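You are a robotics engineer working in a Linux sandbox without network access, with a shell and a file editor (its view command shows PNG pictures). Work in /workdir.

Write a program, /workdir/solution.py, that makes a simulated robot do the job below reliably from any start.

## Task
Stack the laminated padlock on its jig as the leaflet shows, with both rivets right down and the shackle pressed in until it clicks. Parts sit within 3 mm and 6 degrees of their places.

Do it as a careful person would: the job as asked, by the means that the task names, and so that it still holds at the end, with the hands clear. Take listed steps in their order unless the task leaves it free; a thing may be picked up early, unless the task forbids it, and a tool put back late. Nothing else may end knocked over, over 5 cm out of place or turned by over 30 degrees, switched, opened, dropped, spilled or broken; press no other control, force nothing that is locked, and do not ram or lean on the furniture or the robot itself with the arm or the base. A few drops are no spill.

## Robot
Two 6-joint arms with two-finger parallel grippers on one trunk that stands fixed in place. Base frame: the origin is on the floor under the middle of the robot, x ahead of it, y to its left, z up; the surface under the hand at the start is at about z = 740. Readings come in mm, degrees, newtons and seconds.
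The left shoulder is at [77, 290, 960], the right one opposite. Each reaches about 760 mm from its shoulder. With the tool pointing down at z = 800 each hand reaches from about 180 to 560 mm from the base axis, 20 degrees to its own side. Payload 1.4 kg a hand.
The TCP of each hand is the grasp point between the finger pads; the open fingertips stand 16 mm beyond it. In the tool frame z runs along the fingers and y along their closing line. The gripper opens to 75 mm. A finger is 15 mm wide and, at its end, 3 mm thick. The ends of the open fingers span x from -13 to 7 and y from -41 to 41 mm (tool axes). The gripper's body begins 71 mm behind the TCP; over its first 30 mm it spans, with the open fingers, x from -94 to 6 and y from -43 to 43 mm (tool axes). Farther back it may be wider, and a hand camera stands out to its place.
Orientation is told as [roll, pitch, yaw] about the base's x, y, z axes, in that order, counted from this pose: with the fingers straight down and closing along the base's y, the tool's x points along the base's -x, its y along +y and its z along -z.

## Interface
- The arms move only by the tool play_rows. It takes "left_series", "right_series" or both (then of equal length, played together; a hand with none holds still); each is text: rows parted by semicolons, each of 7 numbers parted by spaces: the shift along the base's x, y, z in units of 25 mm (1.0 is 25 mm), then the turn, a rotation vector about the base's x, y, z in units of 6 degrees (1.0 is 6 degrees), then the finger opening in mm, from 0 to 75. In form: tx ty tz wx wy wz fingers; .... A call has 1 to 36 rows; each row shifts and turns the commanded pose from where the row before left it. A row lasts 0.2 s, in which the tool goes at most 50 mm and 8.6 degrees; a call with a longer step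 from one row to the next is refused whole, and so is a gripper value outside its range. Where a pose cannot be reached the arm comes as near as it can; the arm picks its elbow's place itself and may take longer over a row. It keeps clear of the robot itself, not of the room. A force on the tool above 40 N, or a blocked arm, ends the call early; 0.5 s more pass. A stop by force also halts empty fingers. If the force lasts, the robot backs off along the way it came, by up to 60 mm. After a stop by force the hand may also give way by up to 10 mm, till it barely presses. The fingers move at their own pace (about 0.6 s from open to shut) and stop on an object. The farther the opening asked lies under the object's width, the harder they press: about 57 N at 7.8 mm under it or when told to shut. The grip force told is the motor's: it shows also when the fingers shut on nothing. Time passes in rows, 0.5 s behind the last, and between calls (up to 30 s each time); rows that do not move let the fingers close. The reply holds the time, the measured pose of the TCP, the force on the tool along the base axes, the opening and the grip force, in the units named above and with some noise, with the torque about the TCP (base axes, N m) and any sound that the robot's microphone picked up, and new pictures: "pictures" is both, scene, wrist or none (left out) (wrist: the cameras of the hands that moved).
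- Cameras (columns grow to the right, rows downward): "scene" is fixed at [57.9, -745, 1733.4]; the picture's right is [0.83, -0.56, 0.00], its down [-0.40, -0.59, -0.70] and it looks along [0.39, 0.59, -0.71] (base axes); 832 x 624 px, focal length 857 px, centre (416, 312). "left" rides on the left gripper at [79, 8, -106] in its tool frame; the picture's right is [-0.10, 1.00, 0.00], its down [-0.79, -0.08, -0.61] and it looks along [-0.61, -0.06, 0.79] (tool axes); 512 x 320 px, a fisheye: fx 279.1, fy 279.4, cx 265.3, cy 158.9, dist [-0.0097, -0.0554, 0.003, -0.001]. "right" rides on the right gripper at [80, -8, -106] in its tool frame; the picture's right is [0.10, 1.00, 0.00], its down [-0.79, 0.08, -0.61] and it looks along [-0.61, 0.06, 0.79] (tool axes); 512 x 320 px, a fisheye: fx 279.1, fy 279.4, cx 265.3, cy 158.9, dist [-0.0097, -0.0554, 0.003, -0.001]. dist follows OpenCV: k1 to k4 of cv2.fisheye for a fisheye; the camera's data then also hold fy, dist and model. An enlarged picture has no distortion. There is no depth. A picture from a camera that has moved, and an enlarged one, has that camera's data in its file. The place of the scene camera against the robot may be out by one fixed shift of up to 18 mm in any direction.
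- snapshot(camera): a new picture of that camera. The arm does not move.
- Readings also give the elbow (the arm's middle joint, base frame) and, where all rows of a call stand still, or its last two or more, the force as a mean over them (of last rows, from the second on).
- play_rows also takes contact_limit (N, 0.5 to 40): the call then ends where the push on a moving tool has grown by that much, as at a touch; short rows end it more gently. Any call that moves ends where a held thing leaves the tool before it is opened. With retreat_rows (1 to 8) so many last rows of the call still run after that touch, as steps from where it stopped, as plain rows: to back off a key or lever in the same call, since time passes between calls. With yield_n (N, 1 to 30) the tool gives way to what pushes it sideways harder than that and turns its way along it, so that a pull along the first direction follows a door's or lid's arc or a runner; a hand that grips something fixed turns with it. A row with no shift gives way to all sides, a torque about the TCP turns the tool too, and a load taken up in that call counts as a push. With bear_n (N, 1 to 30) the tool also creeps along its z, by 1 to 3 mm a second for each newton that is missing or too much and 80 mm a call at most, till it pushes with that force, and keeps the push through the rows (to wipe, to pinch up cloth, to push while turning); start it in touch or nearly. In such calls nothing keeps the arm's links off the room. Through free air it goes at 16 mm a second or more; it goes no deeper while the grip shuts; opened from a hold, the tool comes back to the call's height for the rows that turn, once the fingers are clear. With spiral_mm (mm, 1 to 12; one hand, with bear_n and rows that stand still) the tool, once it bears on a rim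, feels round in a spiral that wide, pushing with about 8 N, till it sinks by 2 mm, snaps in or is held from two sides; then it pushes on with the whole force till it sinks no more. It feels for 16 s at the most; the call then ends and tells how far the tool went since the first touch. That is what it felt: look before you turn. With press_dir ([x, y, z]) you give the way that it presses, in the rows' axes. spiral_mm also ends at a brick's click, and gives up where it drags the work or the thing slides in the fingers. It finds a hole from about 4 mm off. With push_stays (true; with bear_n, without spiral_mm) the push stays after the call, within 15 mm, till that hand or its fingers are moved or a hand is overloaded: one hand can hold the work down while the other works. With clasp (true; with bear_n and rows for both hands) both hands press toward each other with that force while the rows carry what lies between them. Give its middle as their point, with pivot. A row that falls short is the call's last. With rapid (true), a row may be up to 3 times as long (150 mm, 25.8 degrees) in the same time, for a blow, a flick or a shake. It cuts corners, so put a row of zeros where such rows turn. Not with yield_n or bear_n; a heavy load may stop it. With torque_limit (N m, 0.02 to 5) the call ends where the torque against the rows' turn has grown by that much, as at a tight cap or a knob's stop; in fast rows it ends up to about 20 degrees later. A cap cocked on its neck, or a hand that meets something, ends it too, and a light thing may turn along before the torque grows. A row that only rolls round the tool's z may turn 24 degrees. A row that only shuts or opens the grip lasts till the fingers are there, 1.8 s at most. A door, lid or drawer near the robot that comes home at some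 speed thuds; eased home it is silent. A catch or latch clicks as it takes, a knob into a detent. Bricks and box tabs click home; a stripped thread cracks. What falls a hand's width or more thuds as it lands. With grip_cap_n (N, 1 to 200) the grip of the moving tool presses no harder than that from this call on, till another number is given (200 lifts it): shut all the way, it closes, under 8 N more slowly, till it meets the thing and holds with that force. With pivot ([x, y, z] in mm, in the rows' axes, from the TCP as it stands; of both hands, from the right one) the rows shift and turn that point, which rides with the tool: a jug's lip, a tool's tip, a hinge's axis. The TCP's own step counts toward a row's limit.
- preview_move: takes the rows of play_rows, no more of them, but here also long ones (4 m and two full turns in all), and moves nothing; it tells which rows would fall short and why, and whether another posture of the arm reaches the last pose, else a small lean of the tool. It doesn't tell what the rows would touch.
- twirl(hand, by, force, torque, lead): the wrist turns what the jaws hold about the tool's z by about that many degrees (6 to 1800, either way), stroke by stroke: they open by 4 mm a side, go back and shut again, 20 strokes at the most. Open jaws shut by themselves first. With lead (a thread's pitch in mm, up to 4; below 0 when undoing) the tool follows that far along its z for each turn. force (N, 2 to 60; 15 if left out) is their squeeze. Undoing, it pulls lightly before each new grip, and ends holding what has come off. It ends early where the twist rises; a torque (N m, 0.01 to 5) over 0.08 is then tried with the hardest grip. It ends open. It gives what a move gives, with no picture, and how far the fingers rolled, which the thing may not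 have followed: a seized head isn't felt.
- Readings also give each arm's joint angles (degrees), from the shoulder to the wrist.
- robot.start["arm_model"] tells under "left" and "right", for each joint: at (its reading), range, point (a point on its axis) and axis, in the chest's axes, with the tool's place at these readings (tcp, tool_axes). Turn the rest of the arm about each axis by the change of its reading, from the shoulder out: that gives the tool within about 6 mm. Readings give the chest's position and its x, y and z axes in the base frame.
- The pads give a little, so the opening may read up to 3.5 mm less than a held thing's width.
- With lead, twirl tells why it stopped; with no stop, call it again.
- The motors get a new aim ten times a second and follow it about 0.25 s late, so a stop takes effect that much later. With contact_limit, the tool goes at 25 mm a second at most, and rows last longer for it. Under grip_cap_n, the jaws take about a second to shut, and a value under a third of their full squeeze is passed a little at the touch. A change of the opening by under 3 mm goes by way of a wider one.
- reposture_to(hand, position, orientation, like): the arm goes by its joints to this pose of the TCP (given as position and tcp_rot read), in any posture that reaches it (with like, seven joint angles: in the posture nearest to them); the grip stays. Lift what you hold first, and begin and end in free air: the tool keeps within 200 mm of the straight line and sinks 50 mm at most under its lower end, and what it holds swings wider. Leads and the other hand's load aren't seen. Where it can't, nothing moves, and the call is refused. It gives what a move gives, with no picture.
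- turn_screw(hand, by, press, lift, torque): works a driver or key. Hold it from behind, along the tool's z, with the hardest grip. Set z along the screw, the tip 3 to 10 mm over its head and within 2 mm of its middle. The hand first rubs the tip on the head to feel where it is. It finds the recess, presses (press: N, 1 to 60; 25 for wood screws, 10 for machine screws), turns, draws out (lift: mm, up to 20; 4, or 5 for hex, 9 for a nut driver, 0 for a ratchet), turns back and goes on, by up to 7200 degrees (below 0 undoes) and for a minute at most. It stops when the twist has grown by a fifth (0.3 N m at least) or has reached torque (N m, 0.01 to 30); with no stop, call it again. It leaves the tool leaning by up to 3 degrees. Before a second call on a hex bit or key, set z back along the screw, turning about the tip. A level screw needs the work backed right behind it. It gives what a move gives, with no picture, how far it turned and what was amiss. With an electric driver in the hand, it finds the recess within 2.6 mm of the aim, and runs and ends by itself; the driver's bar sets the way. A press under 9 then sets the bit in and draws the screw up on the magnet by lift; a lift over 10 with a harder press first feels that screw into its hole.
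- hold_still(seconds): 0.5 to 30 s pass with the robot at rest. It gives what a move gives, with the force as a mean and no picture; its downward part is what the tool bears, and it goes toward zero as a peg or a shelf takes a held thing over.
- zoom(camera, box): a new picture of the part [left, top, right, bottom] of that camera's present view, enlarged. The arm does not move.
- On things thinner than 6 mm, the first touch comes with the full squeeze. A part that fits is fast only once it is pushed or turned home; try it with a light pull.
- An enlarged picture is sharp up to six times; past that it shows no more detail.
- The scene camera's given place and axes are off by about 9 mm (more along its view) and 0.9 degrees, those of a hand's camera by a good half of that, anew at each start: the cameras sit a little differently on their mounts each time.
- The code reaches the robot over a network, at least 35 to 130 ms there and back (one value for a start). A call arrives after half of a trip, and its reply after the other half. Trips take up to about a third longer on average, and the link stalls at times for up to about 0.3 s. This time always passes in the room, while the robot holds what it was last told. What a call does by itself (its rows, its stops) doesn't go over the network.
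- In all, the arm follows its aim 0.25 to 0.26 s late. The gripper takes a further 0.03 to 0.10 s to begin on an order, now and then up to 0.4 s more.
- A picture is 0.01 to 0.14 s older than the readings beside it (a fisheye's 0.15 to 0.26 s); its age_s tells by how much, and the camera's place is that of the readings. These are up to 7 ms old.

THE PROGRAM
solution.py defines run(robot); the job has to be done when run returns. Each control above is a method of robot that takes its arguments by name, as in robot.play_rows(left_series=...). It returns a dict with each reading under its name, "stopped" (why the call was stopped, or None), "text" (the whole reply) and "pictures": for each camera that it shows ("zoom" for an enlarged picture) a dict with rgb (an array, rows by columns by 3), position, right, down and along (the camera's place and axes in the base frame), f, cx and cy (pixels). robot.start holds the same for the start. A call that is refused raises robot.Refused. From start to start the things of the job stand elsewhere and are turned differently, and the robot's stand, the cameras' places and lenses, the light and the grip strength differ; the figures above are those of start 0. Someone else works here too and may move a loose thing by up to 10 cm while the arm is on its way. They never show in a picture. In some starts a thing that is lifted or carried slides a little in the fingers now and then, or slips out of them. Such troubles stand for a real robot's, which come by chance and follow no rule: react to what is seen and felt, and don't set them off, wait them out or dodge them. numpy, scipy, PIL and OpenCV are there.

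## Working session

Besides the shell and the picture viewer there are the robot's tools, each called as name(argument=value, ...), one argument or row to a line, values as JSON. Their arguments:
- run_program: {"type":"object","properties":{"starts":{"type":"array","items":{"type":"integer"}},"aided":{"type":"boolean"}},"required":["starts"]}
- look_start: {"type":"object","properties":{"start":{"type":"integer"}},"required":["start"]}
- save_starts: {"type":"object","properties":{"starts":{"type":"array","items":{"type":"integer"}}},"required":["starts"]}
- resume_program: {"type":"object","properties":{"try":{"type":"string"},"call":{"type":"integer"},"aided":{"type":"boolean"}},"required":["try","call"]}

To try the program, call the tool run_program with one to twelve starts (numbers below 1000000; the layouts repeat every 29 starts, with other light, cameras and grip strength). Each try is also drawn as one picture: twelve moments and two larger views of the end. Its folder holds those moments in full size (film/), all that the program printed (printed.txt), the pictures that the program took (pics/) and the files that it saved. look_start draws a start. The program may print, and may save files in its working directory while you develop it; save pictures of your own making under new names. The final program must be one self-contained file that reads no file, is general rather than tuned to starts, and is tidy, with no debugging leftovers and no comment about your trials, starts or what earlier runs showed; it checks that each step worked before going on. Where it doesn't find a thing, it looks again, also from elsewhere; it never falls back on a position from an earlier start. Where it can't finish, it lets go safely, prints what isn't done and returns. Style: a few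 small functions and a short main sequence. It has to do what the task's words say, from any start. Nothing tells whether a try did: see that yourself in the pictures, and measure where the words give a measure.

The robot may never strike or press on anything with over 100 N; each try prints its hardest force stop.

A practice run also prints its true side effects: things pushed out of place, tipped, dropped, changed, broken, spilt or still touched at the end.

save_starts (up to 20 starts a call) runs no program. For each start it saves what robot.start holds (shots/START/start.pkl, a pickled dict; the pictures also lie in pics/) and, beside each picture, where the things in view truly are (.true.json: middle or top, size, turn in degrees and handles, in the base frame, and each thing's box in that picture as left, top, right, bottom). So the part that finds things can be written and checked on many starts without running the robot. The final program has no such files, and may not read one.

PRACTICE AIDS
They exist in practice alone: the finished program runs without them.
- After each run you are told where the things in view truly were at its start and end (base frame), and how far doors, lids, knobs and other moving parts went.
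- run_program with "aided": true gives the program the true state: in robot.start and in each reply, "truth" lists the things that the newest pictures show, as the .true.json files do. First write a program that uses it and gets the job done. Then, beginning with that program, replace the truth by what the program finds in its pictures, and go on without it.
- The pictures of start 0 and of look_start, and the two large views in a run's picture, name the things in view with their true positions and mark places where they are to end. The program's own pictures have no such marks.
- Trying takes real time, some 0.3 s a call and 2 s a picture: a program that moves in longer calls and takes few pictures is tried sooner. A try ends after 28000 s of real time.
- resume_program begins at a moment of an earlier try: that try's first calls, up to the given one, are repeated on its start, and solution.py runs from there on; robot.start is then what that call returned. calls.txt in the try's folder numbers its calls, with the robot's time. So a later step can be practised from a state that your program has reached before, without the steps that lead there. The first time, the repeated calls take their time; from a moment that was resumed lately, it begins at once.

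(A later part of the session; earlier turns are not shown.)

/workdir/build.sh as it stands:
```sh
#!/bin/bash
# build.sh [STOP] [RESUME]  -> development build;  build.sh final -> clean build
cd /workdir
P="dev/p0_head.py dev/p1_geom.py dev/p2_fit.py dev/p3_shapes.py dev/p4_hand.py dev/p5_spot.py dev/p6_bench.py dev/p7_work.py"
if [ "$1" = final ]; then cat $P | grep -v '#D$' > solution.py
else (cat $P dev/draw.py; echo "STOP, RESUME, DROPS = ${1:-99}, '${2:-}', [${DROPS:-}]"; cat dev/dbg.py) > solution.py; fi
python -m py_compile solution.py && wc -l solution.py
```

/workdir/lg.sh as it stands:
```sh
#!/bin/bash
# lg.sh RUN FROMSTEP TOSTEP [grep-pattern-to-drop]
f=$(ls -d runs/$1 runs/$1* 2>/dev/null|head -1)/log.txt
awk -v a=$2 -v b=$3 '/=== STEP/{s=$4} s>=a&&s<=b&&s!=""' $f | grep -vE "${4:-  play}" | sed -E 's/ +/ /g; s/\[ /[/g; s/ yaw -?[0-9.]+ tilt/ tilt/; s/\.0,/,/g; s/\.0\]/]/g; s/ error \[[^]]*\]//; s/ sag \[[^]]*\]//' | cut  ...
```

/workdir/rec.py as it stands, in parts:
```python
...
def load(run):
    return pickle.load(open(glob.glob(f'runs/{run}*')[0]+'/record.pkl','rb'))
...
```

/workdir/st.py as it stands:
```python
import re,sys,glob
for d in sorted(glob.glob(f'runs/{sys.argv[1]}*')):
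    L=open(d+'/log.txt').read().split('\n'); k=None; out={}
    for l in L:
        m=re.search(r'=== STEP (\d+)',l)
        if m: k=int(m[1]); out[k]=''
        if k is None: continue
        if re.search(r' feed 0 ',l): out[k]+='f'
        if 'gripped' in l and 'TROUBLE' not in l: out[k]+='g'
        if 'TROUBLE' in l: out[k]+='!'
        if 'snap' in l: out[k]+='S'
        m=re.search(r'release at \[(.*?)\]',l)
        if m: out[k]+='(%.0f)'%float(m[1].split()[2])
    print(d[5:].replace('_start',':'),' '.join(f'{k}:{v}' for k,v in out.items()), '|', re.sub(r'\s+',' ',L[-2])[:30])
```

View /workdir/runs/032_start104/film.png

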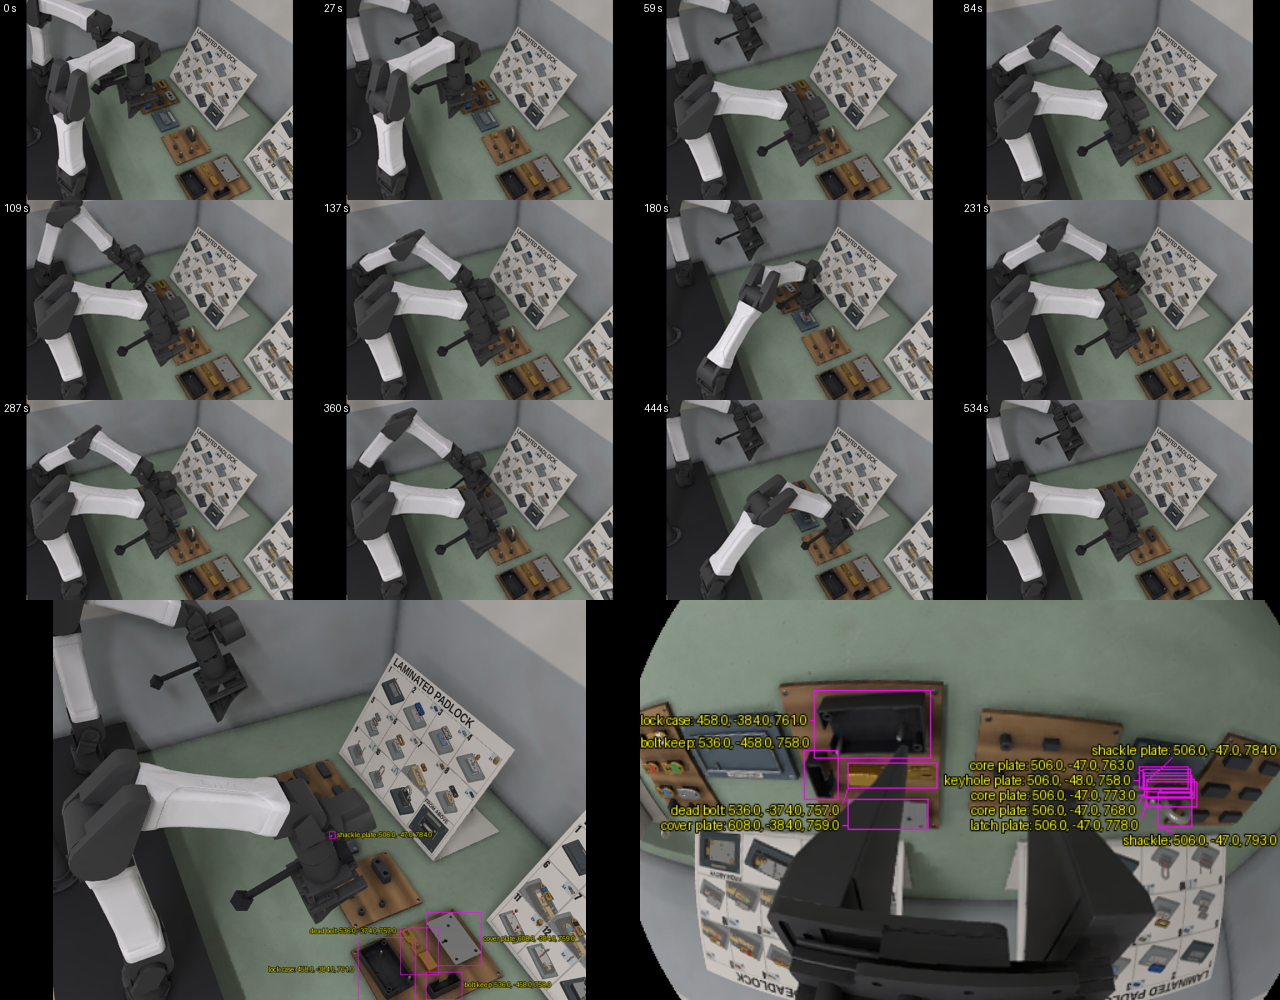

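```bash
cd /workdir; ./lg.sh 032_start106 3 3 '  play| refit| locate|PIC' | tail -n +4 | cut -c1-130 | head -70
```

```text
[138] settle 4 [-0.19 0.18 0.79 0.07 0.38 0.17] drift [-0.06 -1.13 -1.59 0.12 0.01 -0.08]
[140] gripped 62.9 [0.01 -0.50 -0.80 0.10 0.31 0.12]
[145] feed 0 gap 7.5 [2.43 -3.98 -32.55 -1.08 -0.53 0.04] lag [-1.57 4.93 1.50]
[146] feed 1 gap 8.8 [-0.58 0.10 -33.76 -0.30 0.46 0.15] lag [-0.36 3.73 3.35]
[148] feed 2 gap 6.6 [-2.20 2.30 -31.57 0.31 0.55 0.21] lag [1.65 2.00 5.05]
[149] feed 3 gap 4.6 [0.19 0.22 -29.61 0.04 -0.02 -0.18] lag [0.86 2.38 3.86]
[151] feed 4 gap 4.9 [-0.45 1.03 -29.90 0.13 0.09 -0.09] lag [1.33 1.13 6.10]
[152] feed 5 gap 0.8 [1.01 -0.34 -25.76 -0.04 -0.11 -0.10] lag [0.20 1.70 3.98]
[154] feed 6 gap -1.4 [0.83 -0.09 -23.60 -0.05 -0.17 -0.19] lag [-0.64 2.46 5.00]
[155] feed 7 gap -6.7 [0.54 -0.15 -18.27 -0.14 -0.26 -0.24] lag [-1.34 2.59 2.68]
[162] release at [0.96 0.02 8.23 0.06 -0.42 0.05]
[165] feed 0 gap 10.4 [-0.45 0.43 -35.44 -0.33 -0.19 -0.05] lag [-1.64 2.50 -8.54]
[166] feed 1 gap 4.3 [2.29 -0.92 -29.33 -0.33 -0.40 0.03] lag [-3.97 3.40 -11.10]
[168] feed 2 gap 6.1 [0.85 1.94 -31.14 0.21 -0.02 0.21] lag [-3.08 2.84 -9.62]
[169] feed 3 gap 4.3 [1.48 0.42 -29.31 0.20 -0.01 0.11] lag [-4.31 3.05 -9.82]
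[171] feed 4 gap 4.0 [0.33 1.02 -28.95 0.35 0.11 0.14] lag [-4.15 2.77 -8.75]
[172] feed 5 gap 3.7 [0.60 0.63 -28.67 0.26 0.11 0.09] lag [-4.68 2.51 -7.47]
[174] feed 6 gap 5.6 [-0.34 1.13 -30.58 0.43 0.18 0.15] lag [-4.14 1.79 -4.65]
[175] feed 7 gap 5.9 [-1.13 2.16 -30.92 0.69 0.48 0.13] lag [-3.20 0.17 -2.08]
[177] feed 8 gap 5.8 [-0.58 1.07 -30.81 0.41 0.23 0.12] lag [-2.91 0.04 -1.31]
[178] feed 9 gap 4.3 [0.90 -0.42 -29.34 0.15 0.14 -0.04] lag [-4.02 0.75 -0.46]
[180] feed 10 gap 4.8 [-0.54 -0.85 -29.79 0.13 0.15 0.01] lag [-3.44 1.36 1.48]
[181] feed 11 gap 3.2 [0.33 -1.00 -28.20 0.05 0.04 0.06] lag [-3.94 2.09 1.96]
[183] feed 12 gap 2.5 [-0.57 -1.00 -27.51 0.02 0.06 -0.03] lag [-4.02 2.36 2.35]
[184] feed 13 gap 1.4 [0.20 -0.05 -26.36 0.02 0.05 0.07] lag [-4.38 2.10 2.00]
[186] feed 14 gap 0.5 [-1.75 -0.18 -25.51 0.02 0.12 -0.06] lag [-2.79 1.90 2.54]
[187] feed 15 gap 0.5 [-2.79 1.69 -25.48 0.36 0.52 -0.04] lag [-0.34 0.30 5.47]
[189] feed 16 gap -1.2 [-3.72 1.13 -23.84 0.23 0.94 -0.08] lag [1.74 -0.49 6.80]
[190] feed 17 gap -1.4 [-2.82 1.20 -23.60 0.23 0.95 -0.18] lag [2.26 -1.03 9.57]
[192] feed 18 gap -1.1 [-3.77 1.15 -23.91 0.40 1.41 -0.21] lag [3.77 -1.57 10.60]
[193] feed 19 gap -1.0 [-3.23 1.62 -23.98 0.49 1.51 -0.16] lag [4.62 -2.49 10.66]
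[195] feed 20 gap -1.0 [-3.81 1.16 -24.00 0.67 1.68 -0.21] lag [6.21 -3.16 11.02]
[196] feed 21 gap -1.1 [-3.36 0.81 -23.88 0.77 2.06 0.07] lag [7.03 -3.24 10.86]
[199] feed 0 gap 16.7 [-1.60 1.77 -41.66 0.52 0.56 0.11] lag [-0.09 -0.93 7.65]
[200] feed 1 gap 7.7 [2.43 -1.56 -32.68 -0.26 -0.42 -0.11] lag [-2.84 0.92 2.14]
[202] feed 2 gap 7.4 [1.09 0.05 -32.39 -0.10 -0.17 0.12] lag [-2.74 1.56 2.53]
[203] feed 3 gap 5.2 [0.11 0.59 -30.22 -0.01 -0.06 0.08] lag [-2.49 1.01 3.67]
[205] feed 4 gap 1.9 [-0.23 1.02 -26.92 -0.03 -0.15 0.15] lag [-1.60 0.61 3.18]
[206] feed 5 gap -0.6 [-0.04 1.35 -24.44 0.06 0.05 0.12] lag [-1.64 -0.41 1.31]
[208] feed 6 gap -6.5 [-0.53 0.01 -18.48 0.08 0.14 0.08] lag [-1.27 -0.57 -1.43]
[215] release at [0.39 -0.42 8.39 -0.64 -1.06 -0.09]
[218] feed 0 gap 10.2 [2.87 -2.13 -35.25 -0.08 -0.19 0.07] lag [-4.85 4.48 -9.46]
[219] feed 1 gap 18.1 [-2.04 2.09 -43.13 0.68 0.82 -0.01] lag [-2.10 2.05 0.60]
[220] feed 2 gap 15.5 [0.37 0.32 -40.49 0.26 0.32 0.00] lag [-3.14 2.33 1.38]
[221] feed 3 gap 13.7 [-0.22 0.53 -38.69 0.26 0.32 0.00] lag [-2.87 1.96 3.04]
[222] feed 4 gap 13.2 [-0.65 0.86 -38.20 0.34 0.42 -0.04] lag [-2.37 1.34 6.00]
[223] feed 5 gap 7.3 [-0.77 0.22 -32.27 0.18 0.12 0.04] lag [-1.79 1.39 3.54]
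[225] feed 6 gap 8.1 [-1.64 1.81 -33.13 0.38 0.46 -0.01] lag [-0.40 0.30 6.18]
[226] feed 7 gap 5.9 [-0.42 1.19 -30.94 0.29 0.26 -0.07] lag [-0.49 -0.34 6.25]
[228] feed 8 gap 4.2 [-0.47 -0.17 -29.19 0.14 0.08 -0.02] lag [0.09 0.14 6.88]
[229] feed 9 gap 0.9 [1.04 -0.98 -25.90 -0.03 -0.22 -0.04] lag [-1.04 1.00 5.88]
[231] feed 10 gap -2.8 [0.10 -0.15 -22.21 -0.14 -0.34 0.01] lag [-1.55 1.03 5.13]
[232] feed 11 gap -3.3 [0.58 -0.36 -21.66 -0.14 -0.34 0.01] lag [-2.15 1.40 7.58]
[236] release at [0.24 -0.34 1.79 -0.21 -0.07 -0.03]
[241] seated True [0.10 0.20 0.40 -0.01 -0.02 -0.21]
```

```bash
cd /workdir; ./lg.sh 032_start107 6 6 '  play| refit| locate|PIC' | cut -c1-130 | head -90
```

```text
[219] === STEP 6 cpu 62 t 262.7 161.3
[219] plan locking bar right direct cost 1.8 own lean 20 tool [20.00 -0.00 18.87] open 28.9 foot 1.2
[224] settle 1 [1.25 -1.38 1.46 0.10 -0.58 0.11] drift [-1.21 2.78 -0.35 0.08 0.09 0.23]
[230] settle 4 [0.54 -0.01 1.31 0.15 -0.67 0.16] drift [-1.78 3.44 -1.41 0.15 0.18 0.02]
[236] settle 4 [-0.46 0.54 -0.68 -0.33 0.64 -0.09] drift [-0.88 2.49 -0.58 0.11 0.06 0.08]
[240] settle 3 [-0.13 0.60 -0.52 -0.33 0.68 -0.03] drift [-0.68 1.88 -0.24 0.09 0.02 0.06]
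[241] gripped 21.6 [0.09 0.70 0.53 0.09 0.75 -0.00]
[245] feed 0 gap 12.7 [-0.98 0.67 -17.67 -0.10 -0.07 0.30] lag [3.01 -2.10 5.61]
[246] feed 1 gap 8.2 [0.17 0.13 -13.17 0.00 -0.16 0.03] lag [2.59 -1.97 4.61]
[248] feed 2 gap 6.7 [-0.01 -0.52 -11.66 0.05 -0.25 0.09] lag [2.95 -1.30 5.89]
[249] feed 3 gap 3.9 [0.25 -0.59 -8.88 -0.05 -0.26 0.06] lag [2.71 -0.89 6.63]
[251] feed 4 gap 1.0 [-0.63 -0.46 -6.02 0.10 1.49 0.06] lag [3.34 -0.60 5.98]
[252] feed 5 gap 0.8 [-0.24 -0.14 -5.77 0.19 1.49 0.10] lag [3.70 -0.33 8.74]
[254] feed 6 gap 1.0 [-0.71 -0.55 -6.03 0.06 1.56 0.06] lag [4.24 -0.07 11.76]
[255] feed 7 gap 0.5 [-0.96 -0.10 -5.52 -0.04 1.86 -0.07] lag [5.23 0.10 14.24]
[257] feed 8 gap 0.9 [-1.04 -0.70 -5.92 -0.18 1.58 -0.10] lag [6.39 0.88 17.03]
[258] feed 9 gap 1.0 [-1.11 -0.46 -6.01 -0.28 1.78 -0.14] lag [7.64 1.43 17.11]
[260] feed 10 gap 1.3 [-1.17 -0.80 -6.29 -0.45 3.99 -0.12] lag [8.97 2.15 17.22]
[261] feed 11 gap 1.0 [-1.39 0.03 -6.04 -0.25 3.29 -0.06] lag [10.34 1.94 17.21]
[263] feed 12 gap 1.3 [-1.23 -0.86 -6.35 -0.30 3.83 -0.13] lag [11.76 2.46 20.24]
[267] feed 0 gap 3.6 [3.67 0.94 -8.65 0.63 0.31 -0.08] lag [-3.92 -1.92 -11.83]
[268] feed 1 gap 3.8 [2.62 1.12 -8.82 0.44 0.40 0.05] lag [-5.54 -2.69 -11.02]
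[270] feed 2 gap 8.5 [-1.30 -2.12 -13.47 -0.24 -0.40 0.02] lag [-2.95 -0.94 -6.03]
[271] feed 3 gap 6.2 [-1.58 -0.79 -11.24 -0.25 -0.20 0.12] lag [-1.79 -0.83 -5.86]
[273] feed 4 gap 3.2 [-0.32 0.24 -8.17 -0.05 -0.51 0.16] lag [-2.35 -1.57 -6.80]
[274] feed 5 gap 1.8 [0.59 0.32 -6.84 -0.05 -0.51 0.16] lag [-2.95 -1.81 -6.26]
[276] feed 6 gap 1.5 [-1.24 -0.24 -6.51 -0.35 3.59 0.13] lag [-1.77 -1.10 -6.32]
[277] feed 7 gap 10.3 [-2.74 -0.71 -15.28 -0.25 3.29 0.16] lag [0.05 -0.54 3.12]
[279] feed 8 gap 7.5 [-0.88 -1.51 -12.49 -0.16 -1.82 0.06] lag [0.11 0.39 3.56]
[280] feed 9 gap 2.8 [-1.12 -0.69 -7.77 -0.27 -1.52 0.13] lag [1.02 0.57 1.50]
[282] feed 10 gap 1.2 [-1.12 -0.96 -6.17 -0.58 0.32 0.04] lag [1.94 1.59 0.60]
[283] feed 11 gap 1.1 [-0.96 -0.52 -6.14 -0.68 0.62 0.11] lag [2.80 2.11 3.55]
[285] feed 12 gap 1.1 [-1.28 -0.91 -6.06 -0.81 0.59 0.07] lag [3.95 2.60 6.38]
[286] feed 13 gap 0.7 [-1.12 -1.13 -5.65 -1.10 1.08 0.07] lag [4.86 3.61 8.95]
[288] feed 14 gap 1.2 [-1.54 -0.86 -6.24 -1.23 2.86 -0.35] lag [6.37 4.11 11.85]
[289] feed 15 gap 1.0 [-1.22 -0.74 -6.03 -0.94 2.37 -0.25] lag [7.27 4.64 11.96]
[291] feed 16 gap 1.3 [-1.62 -0.81 -6.31 -0.97 2.71 -0.30] lag [8.92 5.43 15.07]
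[292] feed 17 gap 1.1 [-1.25 -0.58 -6.07 -0.67 2.21 -0.20] lag [9.89 5.85 15.13]
[294] feed 18 gap 1.4 [-1.74 -0.76 -6.37 -0.58 2.52 -0.13] lag [11.37 6.54 18.34]
[295] feed 19 gap 1.3 [-1.57 -0.73 -6.33 -0.38 1.93 -0.17] lag [12.73 7.11 18.59]
[297] feed 20 gap 1.6 [-1.77 -0.68 -6.56 -0.03 2.08 -0.04] lag [14.15 7.80 19.41]
[298] feed 21 gap 1.6 [-1.59 -0.55 -6.55 -0.20 1.17 -0.01] lag [15.58 8.09 19.76]
[300] feed 22 gap 1.3 [-1.76 -0.65 -6.26 0.07 -1.58 0.04] lag [16.97 8.61 20.36]
[301] feed 23 gap 1.0 [-1.50 -0.46 -6.00 -0.43 -0.79 -0.12] lag [17.60 8.74 20.92]
[303] feed 24 gap 1.6 [-1.75 -0.60 -6.57 -0.58 2.00 0.01] lag [19.17 9.47 24.01]
[307] feed 0 gap 8.7 [-1.80 4.27 -13.68 -0.18 -0.54 0.48] lag [-1.09 -4.77 -10.60]
[308] feed 1 gap 9.8 [0.26 0.70 -14.81 -0.08 -0.33 0.12] lag [-1.71 -4.14 -8.87]
[310] feed 2 gap 9.8 [-1.98 -0.40 -14.84 -0.36 0.15 0.03] lag [-0.17 -4.11 -6.17]
[311] feed 3 gap 4.7 [0.67 0.62 -9.73 -0.36 0.05 0.03] lag [-1.47 -4.83 -7.78]
[313] feed 4 gap 4.6 [0.58 0.31 -9.59 0.09 0.24 -0.05] lag [-1.46 -4.65 -5.19]
[314] feed 5 gap 5.2 [-0.18 -0.07 -10.15 -0.01 0.44 -0.09] lag [-1.20 -4.53 -2.29]
[316] feed 6 gap 6.2 [-1.95 -1.28 -11.22 -0.12 0.72 -0.01] lag [0.28 -3.51 1.63]
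[317] feed 7 gap 6.2 [-2.32 -0.71 -11.18 -0.12 0.62 -0.01] lag [1.94 -3.20 3.06]
[319] feed 8 gap 5.4 [-1.73 -1.34 -10.37 -0.10 0.62 -0.03] lag [3.09 -2.64 3.74]
[320] feed 9 gap 3.8 [-0.20 -0.98 -8.82 -0.00 0.43 -0.10] lag [2.76 -2.00 3.37]
[322] feed 10 gap 2.9 [2.19 -0.24 -7.90 0.08 1.30 -0.04] lag [1.40 -2.36 3.66]
[323] feed 11 gap 1.5 [1.44 -0.14 -6.48 -0.01 0.89 0.03] lag [0.62 -2.34 2.84]
[325] feed 12 gap 1.7 [0.48 -2.46 -6.66 0.15 0.34 -0.23] lag [1.24 -1.14 3.44]
[326] feed 13 gap 1.8 [0.03 -1.40 -6.76 0.05 0.44 -0.16] lag [1.26 -0.50 4.15]
[328] feed 14 gap 1.3 [-0.77 -0.12 -6.26 0.06 0.06 -0.05] lag [1.84 -0.62 4.79]
[329] feed 15 gap 0.8 [-0.44 0.08 -5.81 0.06 0.06 -0.05] lag [2.05 -0.72 4.95]
[331] feed 16 gap 1.2 [-0.83 -0.09 -6.23 0.08 0.04 -0.05] lag [2.82 -0.53 8.20]
[332] feed 17 gap 0.8 [-0.50 -0.12 -5.78 -0.02 0.04 -0.09] lag [3.07 -0.45 8.35]
[334] feed 18 gap 1.2 [-1.06 -0.22 -6.16 -0.24 0.51 0.01] lag [4.20 -0.51 11.18]
[335] feed 19 gap 1.1 [-0.48 -0.64 -6.14 -0.34 0.71 -0.02] lag [4.84 0.15 14.15]
[337] feed 20 gap 1.1 [-1.19 -0.28 -6.10 -0.39 0.90 0.06] lag [5.70 0.71 17.06]
[338] feed 21 gap 0.8 [-1.09 -0.25 -5.81 -0.58 1.19 -0.01] lag [6.93 0.96 18.38]
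[340] feed 22 gap 1.1 [-1.29 -0.37 -6.14 -0.81 1.40 0.16] lag [8.52 1.54 18.37]
[341] feed 23 gap 1.1 [-0.77 -0.31 -6.06 -0.91 1.60 0.13] lag [9.37 1.89 18.28]
[344] feed 0 gap 10.4 [1.10 0.18 -15.38 0.04 -0.54 0.03] lag [-1.18 -3.38 -9.66]
[345] feed 1 gap 8.0 [0.10 -0.29 -13.01 -0.07 0.15 -0.00] lag [-1.03 -3.10 -8.56]
[347] feed 2 gap 7.0 [-1.14 0.94 -11.96 -0.36 0.42 0.22] lag [-0.76 -2.36 -6.68]
[348] feed 3 gap 6.0 [-0.76 1.00 -10.98 -0.36 0.42 0.22] lag [-0.43 -3.13 -4.97]
[350] feed 4 gap 6.6 [-0.85 0.44 -11.56 -0.34 0.43 0.26] lag [0.21 -3.24 -2.27]
[351] feed 5 gap 7.4 [-1.10 -0.47 -12.38 -0.15 0.64 -0.07] lag [0.96 -2.64 1.55]
[353] feed 6 gap 7.2 [-1.31 -0.69 -12.21 -0.16 0.59 0.06] lag [1.83 -2.27 4.18]
[354] feed 7 gap 4.8 [-0.82 -0.45 -9.75 -0.25 0.49 0.03] lag [2.23 -2.06 4.52]
[356] feed 8 gap 1.2 [0.15 0.15 -6.19 0.19 1.23 -0.06] lag [1.92 -2.11 3.32]
[357] feed 9 gap 0.7 [0.38 0.31 -5.71 0.19 1.33 -0.06] lag [1.48 -2.45 5.84]
[359] feed 10 gap 1.1 [-1.24 -0.75 -6.07 0.08 1.86 -0.16] lag [2.64 -2.17 9.12]
[360] feed 11 gap 0.6 [-2.09 -1.59 -5.61 -0.12 2.16 -0.23] lag [4.72 -0.66 11.64]
[362] feed 12 gap 0.8 [-2.61 -1.64 -5.81 -0.33 0.75 -0.04] lag [5.98 0.28 14.51]
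[363] feed 13 gap 0.8 [-2.61 -1.54 -5.77 -0.53 1.25 -0.01] lag [7.10 0.93 15.07]
[365] feed 14 gap 1.0 [-2.67 -1.74 -5.97 -0.72 1.28 -0.07] lag [8.41 1.44 15.13]
[366] feed 15 gap 0.8 [-2.74 -1.83 -5.83 -0.82 1.58 -0.11] lag [9.65 2.31 14.97]
[369] feed 0 gap 12.9 [-0.24 -0.18 -17.94 -0.10 0.32 -0.11] lag [1.67 -2.49 0.32]
[370] feed 1 gap 12.6 [-1.03 -0.50 -17.64 -0.10 0.32 -0.11] lag [2.60 -2.08 3.51]
[371] feed 2 gap 9.9 [-0.64 -0.19 -14.94 -0.10 0.32 -0.01] lag [2.89 -2.04 4.29]
[372] feed 3 gap 7.8 [-0.09 -0.67 -12.84 -0.10 0.22 -0.11] lag [2.80 -1.42 5.67]
[374] feed 4 gap 4.9 [0.03 -0.16 -9.86 -0.13 0.22 -0.11] lag [3.10 -1.32 5.45]
```

```bash
cd /workdir; for r in 02[5-8] 032; do for d in runs/${r}_*; do grep -h TROUBLE $d/log.txt 2>/dev/null | sed -E 's/^\[[0-9]+\] //; s/row [0-9]+//' | cut -c1-70 | sed "s|^|$(basename $d) |"; done; done | sort | uniq -c | head -50; ls runs | cut -d_ -f1 | uniq -c | tail -14
```

```text
      1 026_start29 TROUBLE the lock cylinder is not right down
     11 026_start29 TROUBLE the lock cylinder is not seen where it was
      1 026_start30 TROUBLE stopped in  (left hand): the force on the tool passed its limi
      1 026_start30 TROUBLE the left arm cannot reach [500.00 -74.00 834.00]
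      1 026_start30 TROUBLE the lock cylinder is not right down
     11 026_start30 TROUBLE the lock cylinder is not seen where it was
      1 026_start31 TROUBLE the lock cylinder is not right down
      1 026_start32 TROUBLE stopped in  (left hand): the held thing left the tool; the com
      1 026_start32 TROUBLE the core plate is not right down
     11 026_start32 TROUBLE the core plate is not seen where it was
      1 026_start33 TROUBLE the lock cylinder is not right down
     11 026_start33 TROUBLE the lock cylinder is not seen where it was
     10 026_start34 TROUBLE the core plate does not go in
      2 026_start34 TROUBLE the core plate is not right down
      1 026_start35 TROUBLE stopped in  (left hand): the held thing left the tool; the com
      1 026_start36 TROUBLE stopped in  (left hand): the held thing left the tool; the com
      1 026_start39 TROUBLE the lock cylinder is not right down
      1 026_start39 TROUBLE the lock cylinder is not seen where it was
      1 026_start40 TROUBLE the lock cylinder is not right down
      7 026_start40 TROUBLE the lock cylinder is not seen where it was
      1 027_start29 TROUBLE stopped in  (right hand): the held thing left the tool; the co
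      1 027_start29 TROUBLE the jig is not seen where it should be
      1 027_start29 TROUBLE the shackle is not seen where it was
      1 027_start31 TROUBLE the rivet is not seen where it was
      1 027_start34 TROUBLE stopped in  (left hand): the held thing left the tool; the com
      4 028_start12 TROUBLE dropped on purpose
      1 028_start12 TROUBLE stopped in  (left hand): the held thing left the tool; the com
      3 028_start12 TROUBLE the rivet is not seen where it was
      1 028_start12 TROUBLE the shackle is not seen where it was
      1 028_start2 TROUBLE dropped on purpose
      9 028_start2 TROUBLE the right arm cannot reach [ 364.00 -150.00  785.00]
      1 028_start29 TROUBLE dropped on purpose
      9 028_start29 TROUBLE the right arm fell short
      1 028_start31 TROUBLE dropped on purpose
     10 028_start31 TROUBLE the right arm cannot reach [ 366.00 -150.00  784.00]
      4 028_start33 TROUBLE dropped on purpose
      5 028_start33 TROUBLE the left arm fell short
      1 028_start33 TROUBLE the rivet is not seen where it was
      1 028_start33 TROUBLE the rivet was not gripped
      4 028_start8 TROUBLE dropped on purpose
      1 028_start8 TROUBLE the jig is not seen where it should be
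      1 028_start8 TROUBLE the lock cylinder is not seen where it was
      1 028_start8 TROUBLE the shackle is not right down
      1 028_start8 TROUBLE the shackle is not seen in the fingers
      6 028_start8 TROUBLE the shackle is not seen where it was
      1 032_start107 TROUBLE stopped in  (right hand): the held thing left the tool; the co
      2 032_start109 TROUBLE stopped in  (left hand): the held thing left the tool; the com
      8 019
     12 020
      2 021
     12 022
      6 023
      4 024
      3 025
     12 026
      8 027
      6 028
      1 029
      6 030
      6 031
     10 032
```

```bash
cd /workdir; cat > mvd.py <<'EOF'
import pickle,glob,numpy as np,sys
for d in sorted(glob.glob('runs/02[3-8]_*')+glob.glob('runs/03[01]_*')):
    try: R,S=pickle.load(open(d+'/record.pkl','rb'))
    except Exception as e: continue
    def th(r):
        t=r.get('truth') or []
        return t['things'] if isinstance(t,dict) else t
    prev={}; out=[]
    seq=[S]+[r[2] for r in R]
    last=[(t['name'],np.array(t['centre'])) for t in th(S)]
    for n,r in enumerate(seq[1:60]):
        for t in th(r):
            c=np.array(t['centre']); same=[p for nm,p in last if nm==t['name']]
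            if same and min(np.linalg.norm(c-p) for p in same)>8 and n<40 and t['name']!='rivet' and not any(k[0]==t['name'] for k in out): out.append((t['name'],n,c.tolist()))
    print(d[5:],out[:3])
EOF
python mvd.py | cut -c1-170
```

```text
023_start1 []
023_start10 []
023_start11 []
023_start3 []
023_start6 [('keyhole plate', 38, [463.0, 86.0, 816.0])]
023_start8 []
026_start29 []
026_start30 []
026_start31 []
026_start32 []
026_start33 []
026_start34 []
026_start35 []
026_start36 []
026_start37 []
026_start38 [('keyhole plate', 38, [512.0, -42.0, 817.0])]
026_start39 []
026_start40 []
027_start29 []
027_start30 []
027_start31 []
027_start32 []
027_start33 []
027_start34 [('keyhole plate', 39, [484.0, 45.0, 756.0])]
027_start39 []
027_start40 []
028_start12 [('keyhole plate', 34, [438.0, -34.0, 742.0])]
028_start2 []
028_start29 [('keyhole plate', 36, [509.0, -43.0, 817.0])]
028_start31 [('keyhole plate', 35, [497.0, -50.0, 819.0])]
028_start33 []
028_start8 [('keyhole plate', 37, [498.0, -49.0, 819.0])]
030_start14 [('keyhole plate', 37, [495.0, -51.0, 816.0])]
030_start17 []
030_start2 [('keyhole plate', 38, [499.0, -48.0, 816.0])]
030_start29 []
030_start31 [('keyhole plate', 37, [497.0, -49.0, 818.0])]
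030_start8 [('keyhole plate', 37, [499.0, -48.0, 818.0])]
031_start11 [('keyhole plate', 35, [459.0, 62.0, 801.0])]
031_start13 []
031_start3 []
031_start5 []
031_start7 [('keyhole plate', 34, [460.0, 81.0, 811.0])]
031_start9 [('keyhole plate', 38, [460.0, 66.0, 808.0])]
```

```bash
cd /workdir; DROPS=9,10,11,12,13 ./build.sh
```

```text
1468 solution.py
```

run_program(
  starts=[1,4,6,10,15,19],
  aided=true,
)

```text
start 1: the program ran to its end; ended at 539 s after 477 calls; force stops 0; side effects: none; picture: runs/033_start1/film.png
truly, at the start (base frame, mm): keyhole plate middle [462.0, 70.0, 760.0], turned -90.0 degrees; core plate middle [465.0, 165.0, 760.0], turned -93.0 degrees; core plate middle [588.0, 75.0, 760.0], turned -86.0 degrees; core plate middle [526.0, 166.0, 760.0], turned -90.0 degrees; latch plate middle [590.0, 166.0, 760.0], turned -90.0 degrees; shackle plate middle [525.0, 64.0, 760.0], turned -89.0 degrees; lock cylinder middle [510.0, -208.0, 758.0], turned -99.0 degrees; locking bar middle [513.0, -165.0, 750.0], turned -88.0 degrees; rivet middle [476.0, -255.0, 765.0], turned -90.0 degrees; rivet middle [524.0, -255.0, 765.0], turned -90.0 degrees; shackle middle [562.0, -184.0, 780.0], turned -90.0 degrees; lock case middle [458.0, -384.0, 761.0], turned -86.0 degrees; dead bolt middle [536.0, -374.0, 757.0], turned -90.0 degrees; cover plate middle [608.0, -384.0, 759.0], turned -90.0 degrees; bolt keep middle [536.0, -458.0, 758.0], turned -90.0 degrees
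truly, at the end (base frame, mm): keyhole plate middle [506.0, -47.0, 758.0], turned -90.0 degrees; core plate middle [506.0, -47.0, 763.0], turned -90.0 degrees; core plate middle [506.0, -47.0, 768.0], turned -90.0 degrees; core plate middle [506.0, -47.0, 773.0], turned -90.0 degrees; latch plate middle [506.0, -47.0, 778.0], turned -90.0 degrees; shackle plate middle [525.0, 64.0, 760.0], turned -89.0 degrees; lock cylinder middle [506.0, -47.0, 771.0], turned -76.0 degrees; locking bar middle [376.0, -155.0, 742.0], turned -89.0 degrees; rivet middle [476.0, -255.0, 765.0], turned -90.0 degrees; rivet middle [524.0, -255.0, 765.0], turned -90.0 degrees; shackle middle [562.0, -184.0, 780.0], turned -90.0 degrees; lock case middle [458.0, -384.0, 761.0], turned -86.0 degrees; dead bolt middle [536.0, -374.0, 757.0], turned -90.0 degrees; bolt keep middle [536.0, -458.0, 758.0], turned -90.0 degrees; cover plate middle [608.0, -384.0, 759.0], turned -90.0 degrees; padlock leaflet middle [741.0, -89.0, 873.0], turned -93.0 degrees
Trying again: dropped on purpose.
Trying again: dropped on purpose.
Stopped: row 1 steps farther than a row can; nothing moved. Not fitted: locking bar, shackle plate, rivet, rivet, shackle

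start 4: the program ran to its end; ended at 514 s after 301 calls; force stops 0; side effects: none; picture: runs/033_start4/film.png
truly, at the start (base frame, mm): keyhole plate middle [462.0, 70.0, 760.0], turned -90.0 degrees; core plate middle [462.0, 166.0, 760.0], turned -90.0 degrees; core plate middle [590.0, 70.0, 760.0], turned -90.0 degrees; core plate middle [526.0, 166.0, 760.0], turned -90.0 degrees; latch plate middle [590.0, 166.0, 760.0], turned -90.0 degrees; shackle plate middle [528.0, 64.0, 760.0], turned -86.0 degrees; lock cylinder middle [509.0, -170.0, 758.0], turned -71.0 degrees; locking bar middle [505.0, -223.0, 750.0], turned -86.0 degrees; rivet middle [476.0, -255.0, 765.0], turned -90.0 degrees; rivet middle [524.0, -255.0, 765.0], turned -90.0 degrees; shackle middle [562.0, -184.0, 780.0], turned -90.0 degrees; lock case middle [458.0, -384.0, 761.0], turned -86.0 degrees; dead bolt middle [536.0, -374.0, 757.0], turned -90.0 degrees
truly, at the end (base frame, mm): keyhole plate middle [506.0, -47.0, 758.0], turned -90.0 degrees; core plate middle [506.0, -47.0, 763.0], turned -90.0 degrees; core plate middle [590.0, 70.0, 760.0], turned -90.0 degrees; core plate middle [526.0, 166.0, 760.0], turned -90.0 degrees; latch plate middle [590.0, 166.0, 760.0], turned -90.0 degrees; shackle plate middle [528.0, 64.0, 760.0], turned -86.0 degrees; lock cylinder middle [372.0, -215.0, 750.0], turned -58.0 degrees; locking bar middle [505.0, -223.0, 750.0], turned -86.0 degrees; rivet middle [476.0, -256.0, 765.0], turned -86.0 degrees; rivet middle [524.0, -255.0, 765.0], turned -90.0 degrees; shackle middle [562.0, -184.0, 780.0], turned -90.0 degrees; lock case middle [458.0, -384.0, 761.0], turned -86.0 degrees; dead bolt middle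 [536.0, -374.0, 757.0], turned -90.0 degrees; bolt keep middle [536.0, -458.0, 758.0], turned -90.0 degrees; cover plate middle [608.0, -384.0, 759.0], turned -90.0 degrees
Trying again: the lock cylinder is not seen where it was.
Trying again: dropped on purpose.
Trying again: the lock cylinder is not seen where it was.
Trying again: the lock cylinder is not seen where it was.
Trying again: the lock cylinder is not seen where it was.
Trying again: the lock cylinder is not seen where it was.
Trying again: the lock cylinder is not seen where it was.
Trying again: the lock cylinder is not seen where it was.
Trying again: the lock cylinder is not seen where it was.
Trying again: the lock cylinder is not seen where it was.
Trying again: the lock cylinder is not seen where it was.
Stopped: the lock cylinder could not be fitted. Not fitted: lock cylinder, core plate, core plate, latch plate, locking bar, shackle plate, rivet, rivet, shackle

start 6: the program ran to its end; ended at 2521 s after 1961 calls; force stops 0; side effects: none; picture: runs/033_start6/film.png
truly, at the start (base frame, mm): keyhole plate middle [464.0, 85.0, 760.0], turned -94.0 degrees; core plate middle [462.0, 166.0, 760.0], turned -90.0 degrees; core plate middle [590.0, 70.0, 760.0], turned -90.0 degrees; core plate middle [526.0, 166.0, 760.0], turned -90.0 degrees; latch plate middle [590.0, 166.0, 760.0], turned -90.0 degrees; shackle plate middle [525.0, 86.0, 760.0], turned -92.0 degrees; lock cylinder middle [531.0, -191.0, 758.0], turned -119.0 degrees; locking bar middle [574.0, -247.0, 750.0], turned -95.0 degrees; rivet middle [524.0, -255.0, 765.0], turned -90.0 degrees; shackle middle [562.0, -184.0, 780.0], turned -90.0 degrees; lock case middle [458.0, -384.0, 761.0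], turned -86.0 degrees; dead bolt middle [536.0, -374.0, 757.0], turned -90.0 degrees; cover plate middle [608.0, -384.0, 759.0], turned -90.0 degrees; bolt keep middle [536.0, -458.0, 758.0], turned -90.0 degrees
truly, at the end (base frame, mm): keyhole plate middle [506.0, -47.0, 758.0], turned -91.0 degrees; core plate middle [506.0, -47.0, 763.0], turned -90.0 degrees; core plate middle [506.0, -47.0, 773.0], turned -90.0 degrees; core plate middle [506.0, -47.0, 768.0], turned -90.0 degrees; latch plate middle [506.0, -47.0, 778.0], turned -90.0 degrees; shackle plate middle [506.0, -47.0, 783.0], turned -91.0 degrees; rivet middle [497.0, -22.0, 773.0], turned -11.0 degrees; rivet middle [516.0, -72.0, 773.0], turned 78.0 degrees; shackle middle [638.0, -171.0, 745.0], turned 98.0 degrees; lock case middle [458.0, -384.0, 761.0], turned -86.0 degrees; dead bolt middle [536.0, -374.0, 757.0], turned -90.0 degrees; bolt keep middle [536.0, -458.0, 758.0], turned -90.0 degrees; cover plate middle [608.0, -384.0, 759.0], turned -90.0 degrees
Trying again: dropped on purpose.
Trying again: the lock cylinder was not gripped.
Trying again: dropped on purpose.
Trying again: the locking bar is not seen where it was.
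Trying again: dropped on purpose.
Trying again: dropped on purpose.
Trying again: dropped on purpose.
Trying again: stopped in row 3 (right hand): the held thing left the tool; the commanded pose is now the measured one.
Trying again: the shackle does not go in.
Trying again: stopped in row 8 (right hand): the held thing left the tool; the commanded pose is now the measured one.
Trying again: the shackle does not go in.
Trying again: stopped in row 4 (right hand): the held thing left the tool; the commanded pose is now the measured one.
Trying again: the shackle is not seen where it was.
Trying again: the shackle is not seen where it was.
Trying again: the shackle is not seen where it was.
Stopped: the shackle could not be fitted. Not fitted: shackle

start 10: the program ran to its end; ended at 2174 s after 1508 calls; force stops 0; side effects: none; picture: runs/033_start10/film.png
truly, at the start (base frame, mm): keyhole plate middle [462.0, 70.0, 760.0], turned -90.0 degrees; core plate middle [462.0, 166.0, 760.0], turned -90.0 degrees; core plate middle [590.0, 70.0, 760.0], turned -90.0 degrees; core plate middle [523.0, 164.0, 760.0], turned -84.0 degrees; latch plate middle [590.0, 166.0, 760.0], turned -90.0 degrees; shackle plate middle [526.0, 70.0, 760.0], turned -90.0 degrees; lock cylinder middle [516.0, -168.0, 758.0], turned -61.0 degrees; locking bar middle [476.0, -207.0, 760.0], turned -90.0 degrees; rivet middle [476.0, -255.0, 765.0], turned -90.0 degrees; rivet middle [524.0, -255.0, 765.0], turned -90.0 degrees; shackle middle [562.0, -184.0, 780.0], turned -90.0 degrees; lock case middle [458.0, -384.0, 761.0], turned -86.0 degrees; dead bolt middle [536.0, -374.0, 757.0], turned -90.0 degrees; cover plate middle [608.0, -384.0, 759.0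], turned -90.0 degrees; bolt keep middle [536.0, -458.0, 758.0], turned -90.0 degrees
truly, at the end (base frame, mm): keyhole plate middle [506.0, -47.0, 758.0], turned -90.0 degrees; core plate middle [506.0, -47.0, 763.0], turned -90.0 degrees; core plate middle [506.0, -47.0, 773.0], turned -90.0 degrees; core plate middle [506.0, -47.0, 768.0], turned -90.0 degrees; latch plate middle [506.0, -47.0, 778.0], turned -90.0 degrees; shackle plate middle [506.0, -47.0, 783.0], turned -90.0 degrees; locking bar middle [506.0, -48.0, 778.0], turned -90.0 degrees; shackle middle [656.0, -202.0, 745.0], turned 105.0 degrees; lock case middle [458.0, -384.0, 761.0], turned -86.0 degrees; dead bolt middle [536.0, -374.0, 757.0], turned -90.0 degrees; bolt keep middle [536.0, -458.0, 758.0], turned -90.0 degrees; cover plate middle [608.0, -384.0, 759.0], turned -90.0 degrees
Trying again: dropped on purpose.
Trying again: the latch plate is not seen where it was.
Trying again: dropped on purpose.
Trying again: dropped on purpose.
Trying again: dropped on purpose.
Trying again: the rivet is not seen where it was.
Trying again: dropped on purpose.
Trying again: the shackle does not go in.
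Trying again: the shackle does not go in.
Trying again: stopped in row 2 (right hand): the held thing left the tool; the commanded pose is now the measured one.
Trying again: the shackle is not seen where it was.
Stopped: the shackle is not found. Not fitted: shackle

start 15: the program ran to its end; ended at 1327 s after 964 calls; force stops 0; side effects: none; picture: runs/033_start15/film.png
truly, at the start (base frame, mm): keyhole plate middle [463.0, 81.0, 760.0], turned -87.0 degrees; core plate middle [462.0, 166.0, 760.0], turned -90.0 degrees; core plate middle [590.0, 81.0, 760.0], turned -93.0 degrees; core plate middle [526.0, 166.0, 760.0], turned -90.0 degrees; latch plate middle [590.0, 166.0, 760.0], turned -90.0 degrees; shackle plate middle [526.0, 70.0, 760.0], turned -90.0 degrees; lock cylinder middle [532.0, -180.0, 758.0], turned -82.0 degrees; locking bar middle [513.0, -220.0, 750.0], turned -124.0 degrees; rivet middle [476.0, -255.0, 765.0], turned -90.0 degrees; rivet middle [524.0, -255.0, 765.0], turned -90.0 degrees; shackle middle [562.0, -184.0, 780.0], turned -90.0 degrees; lock case middle [458.0, -384.0, 761.0], turned -86.0 degrees; dead bolt middle [536.0, -374.0, 757.0], turned -90.0 degrees
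truly, at the end (base frame, mm): keyhole plate middle [506.0, -47.0, 758.0], turned -90.0 degrees; core plate middle [506.0, -47.0, 763.0], turned -90.0 degrees; core plate middle [506.0, -47.0, 768.0], turned -90.0 degrees; core plate middle [506.0, -47.0, 773.0], turned -90.0 degrees; latch plate middle [506.0, -47.0, 778.0], turned -90.0 degrees; shackle plate middle [507.0, -47.0, 784.0], turned -90.0 degrees; lock cylinder middle [506.0, -47.0, 771.0], turned -101.0 degrees; locking bar middle [506.0, -47.0, 778.0], turned 90.0 degrees; rivet middle [497.0, -22.0, 773.0], turned 11.0 degrees; rivet middle [515.0, -72.0, 773.0], turned 125.0 degrees; shackle middle [507.0, -47.0, 793.0], turned -90.0 degrees; lock case middle [458.0, -384.0, 761.0], turned -86.0 degrees; dead bolt middle [536.0, -374.0, 757.0], turned -90.0 degrees; bolt keep middle [536.0, -458.0, 758.0], turned -90.0 degrees; cover plate middle [608.0, -384.0, 759.0], turned -90.0 degrees
Trying again: dropped on purpose.
Trying again: stopped in row 12 (left hand): the held thing left the tool; the commanded pose is now the measured one.
Trying again: dropped on purpose.
Trying again: dropped on purpose.
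Trying again: dropped on purpose.
Trying again: dropped on purpose.
Trying again: the shackle is not seen where it was.

start 19: the program ran to its end; ended at 1162 s after 785 calls; force stops 0; side effects: none; picture: runs/033_start19/film.png
truly, at the start (base frame, mm): keyhole plate middle [462.0, 70.0, 760.0], turned -90.0 degrees; core plate middle [462.0, 166.0, 760.0], turned -90.0 degrees; core plate middle [587.0, 79.0, 760.0], turned -87.0 degrees; core plate middle [526.0, 166.0, 760.0], turned -90.0 degrees; latch plate middle [590.0, 166.0, 760.0], turned -90.0 degrees; shackle plate middle [526.0, 70.0, 760.0], turned -90.0 degrees; lock cylinder middle [523.0, -212.0, 758.0], turned -104.0 degrees; locking bar middle [569.0, -246.0, 750.0], turned -66.0 degrees; rivet middle [476.0, -255.0, 765.0], turned -90.0 degrees; rivet middle [524.0, -255.0, 765.0], turned -90.0 degrees; shackle middle [562.0, -184.0, 780.0], turned -90.0 degrees; lock case middle [458.0, -384.0, 761.0], turned -86.0 degrees; dead bolt middle [536.0, -374.0, 757.0], turned -90.0 degrees; bolt keep middle [536.0, -458.0, 758.0], turned -90.0 degrees; cover plate middle [608.0, -384.0, 759.0], turned -90.0 degrees
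truly, at the end (base frame, mm): keyhole plate middle [506.0, -47.0, 758.0], turned -90.0 degrees; core plate middle [506.0, -47.0, 768.0], turned -90.0 degrees; core plate middle [506.0, -47.0, 763.0], turned -90.0 degrees; core plate middle [506.0, -47.0, 773.0], turned -89.0 degrees; latch plate middle [506.0, -47.0, 778.0], turned -89.0 degrees; shackle plate middle [506.0, -47.0, 784.0], turned -90.0 degrees; lock cylinder middle [506.0, -47.0, 771.0], turned -105.0 degrees; locking bar middle [506.0, -47.0, 778.0], turned 90.0 degrees; rivet middle [496.0, -22.0, 773.0], turned 151.0 degrees; rivet middle [516.0, -72.0, 773.0], turned -34.0 degrees; shackle middle [506.0, -47.0, 793.0], turned 92.0 degrees; lock case middle [458.0, -384.0, 761.0], turned -86.0 degrees; dead bolt middle [536.0, -374.0, 757.0], turned -90.0 degrees; bolt keep middle [536.0, -458.0, 758.0], turned -90.0 degrees; cover plate middle [608.0, -384.0, 759.0], turned -90.0 degrees
Trying again: dropped on purpose.
Trying again: dropped on purpose.
Trying again: dropped on purpose.
Trying again: dropped on purpose.
Trying again: dropped on purpose.
Trying again: the shackle is not seen where it was.
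Trying again: the shackle is not seen where it was.
Trying again: the shackle is not seen where it was.
Trying again: the shackle is not seen where it was.
```

```bash
cd /workdir; python st.py 033 | cut -c1-330; grep -n -B14 -A16 FAILED runs/033_start1/log.txt | sed -E 's/ +/ /g' | cut -c1-190
```

```text
033:1 0:gff(3) 1:gf(2) 2:g!gf(-0) 3:gf(3) 4:gff(3) 5:gf(7) 6:g!gfffS | [476] END cpu 113
033:10 0:gf(1) 1:gf(2) 2:g!gfff(0) 3:gf(3) 4:gf(1) 5:!gf(2) 6:g!gf(2) 7:gf(2) 8:g!gf(1) 9:g!g!gff(6) 10:g!ggf(14)f(14)f(14)f(14)f(15)f(14)ff(14)!f(15)f(15)f(15)ff(15)f(16)ff(15)!gf(14)ff(16)ff(15)ff!! | [1508] END cpu 881
033:15 0:gf(3) 1:gf(3) 2:g!gf(1) 3:gf(1) 4:gf(3) 5:g!gggf(1) 6:g!gff(1) 7:gf(3) 8:g!ggfff(5) 9:g!ggff(12) 10:g!!ggff(5)S | [964] END cpu 422
033:19 0:gf(1) 1:gf(0) 2:g!gf(1) 3:gf(2) 4:gf(0) 5:gf(1) 6:g!gf(2) 7:gf(0) 8:g!gf(5) 9:g!ggff(7) 10:g!!!!!ggff(5)S | [785] END cpu 385
033:4 0:gf(4) 1:gf(3) 2:!g!g!!!!!!!!! | [301] END cpu 242
033:6 0:gf(-0) 1:gf(1) 2:g!gg!ggff(-0) 3:gf(1) 4:gf(2) 5:gf(0) 6:g!!ggfff(1) 7:gf(-0) 8:g!gf(6) 9:g!ggf(7) 10:g!!gggf(15)f(15)f(15)f(16)f(16)f(16)f(15)f(16)!ffff(16)f(15)f(16)!ggf(16)f(16)f(16)f(16)ff(16)ff(16)!f(16)f(16)f(16)ff!!!! | [1961] END cpu 708
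917-[460] play r 2 read-aim [ 2.25 -0.69 5.84 0.23 -0.16 -0.03] F [-0.50 -0.80 0.90] open 21.4 
918-[460] feed 3 gap 5.0 [ 0.25 0.62 -9.97 0.21 -0.11 -0.21] lag [ 2.25 -0.69 5.84]
919-[461] play r 2 read-aim [ 2.43 -0.40 6.91 0.20 -0.20 0.14] F [ 0.30 -0.10 -0.50] open 21.4 
920-[462] refit locking bar 0.67 [ 0.12 -0.12 0.14 0.03 0.44 0.01] 0.67 [ 0.16 -0.14 0.13 0.02 0.44 0.02]
921-[462] locate 0.75 doubt 1.8 [ 0.85 -0.86 0.94 0.03 -0.02 -0.06] twist -0.025
922-[462] PIC 151 locking bar at [ 0.68 -1.27 35.02 -0.04 -1.16 0.20] TRUE [509.0, -48.0, 786.0] yaw -90.0 tilt 1 z [784.0, 789.0]
923-[462] feed 4 gap 3.8 [-1.15 1.10 -8.82 0.07 1.16 -0.22] lag [ 2.58 -0.56 6.32]
924-[463] play r 2 read-aim [ 1.95 -1.58 5.64 -0.07 -0.38 0.16] F [-0.50 -1.30 0.20] open 21.4 
925-[463] feed 5 gap 2.2 [ 0.23 1.40 -7.17 0.30 0.76 -0.14] lag [ 1.95 -1.58 5.64]
926-[464] play r 2 read-aim [ 0.55 -1.63 4.21 0.01 -0.56 -0.19] F [-2.00 -2.30 0.00] open 21.4 
927-[465] refit locking bar 0.51 [ 0.01 0.05 0.11 0.21 0.83 -0.06] 0.67 [-3.24 -0.24 3.45 0.32 20.03 0.03]
928-[465] locate 0.72 doubt 1.4 [ 0.45 -0.00 -0.26 -0.04 0.03 -0.01] twist -0.025
929-[465] PIC 152 locking bar at [-5.09 -1.04 34.20 0.26 19.06 -0.31] TRUE [506.0, -48.0, 782.0] yaw -90.0 tilt 1 z [780.0, 785.0]
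930-[465] feed 6 gap 3.0 [ 4.61 0.73 -8.00 -0.73 -19.04 0.29] lag [ 0.32 -1.91 3.97]
931:[465] FAILED Traceback (most recent call last):
932- File "solution.py", line 1369, in run
933- fit_part(bench, step)
934- ~~~~~~~~^^^^^^^^^^^^^
935- File "solution.py", line 1332, in fit_part
936- insert(bench, bench.hand, step)
937- ~~~~~~^^^^^^^^^^^^^^^^^^^^^^^^^
938- File "solution.py", line 1288, in insert
939- if feed(bench, hand, step, bias) and sink(hand, step) and (not step.clicks or snap(hand, step)):
940- ~~~~^^^^^^^^^^^^^^^^^^^^^^^^^
941- File "solution.py", line 1246, in feed
942- hand.shift(np.r_[.7 * miss[:2], -np.clip(gap / 2 - norm(miss[:2]) + .7, .6, 3.5), .5 * miss[3:]], part.T)
943- ~~~~~~~~~~^^^^^^^^^^^^^^^^^^^^^^^^^^^^^^^^^^^^^^^^^^^^^^^^^^^^^^^^^^^^^^^^^^^^^^^^^^^^^^^^^^^^^^^^^^^^^^^
944- File "solution.py", line 735, in shift
945- self.play([moved(about, step) @ inv(about) @ self.aim] * 2)
946- ~~~~~~~~~^^^^^^^^^^^^^^^^^^^^^^^^^^^^^^^^^^^^^^^^^^^^^^^^^^
947- File "solution.py", line 688, in play
```

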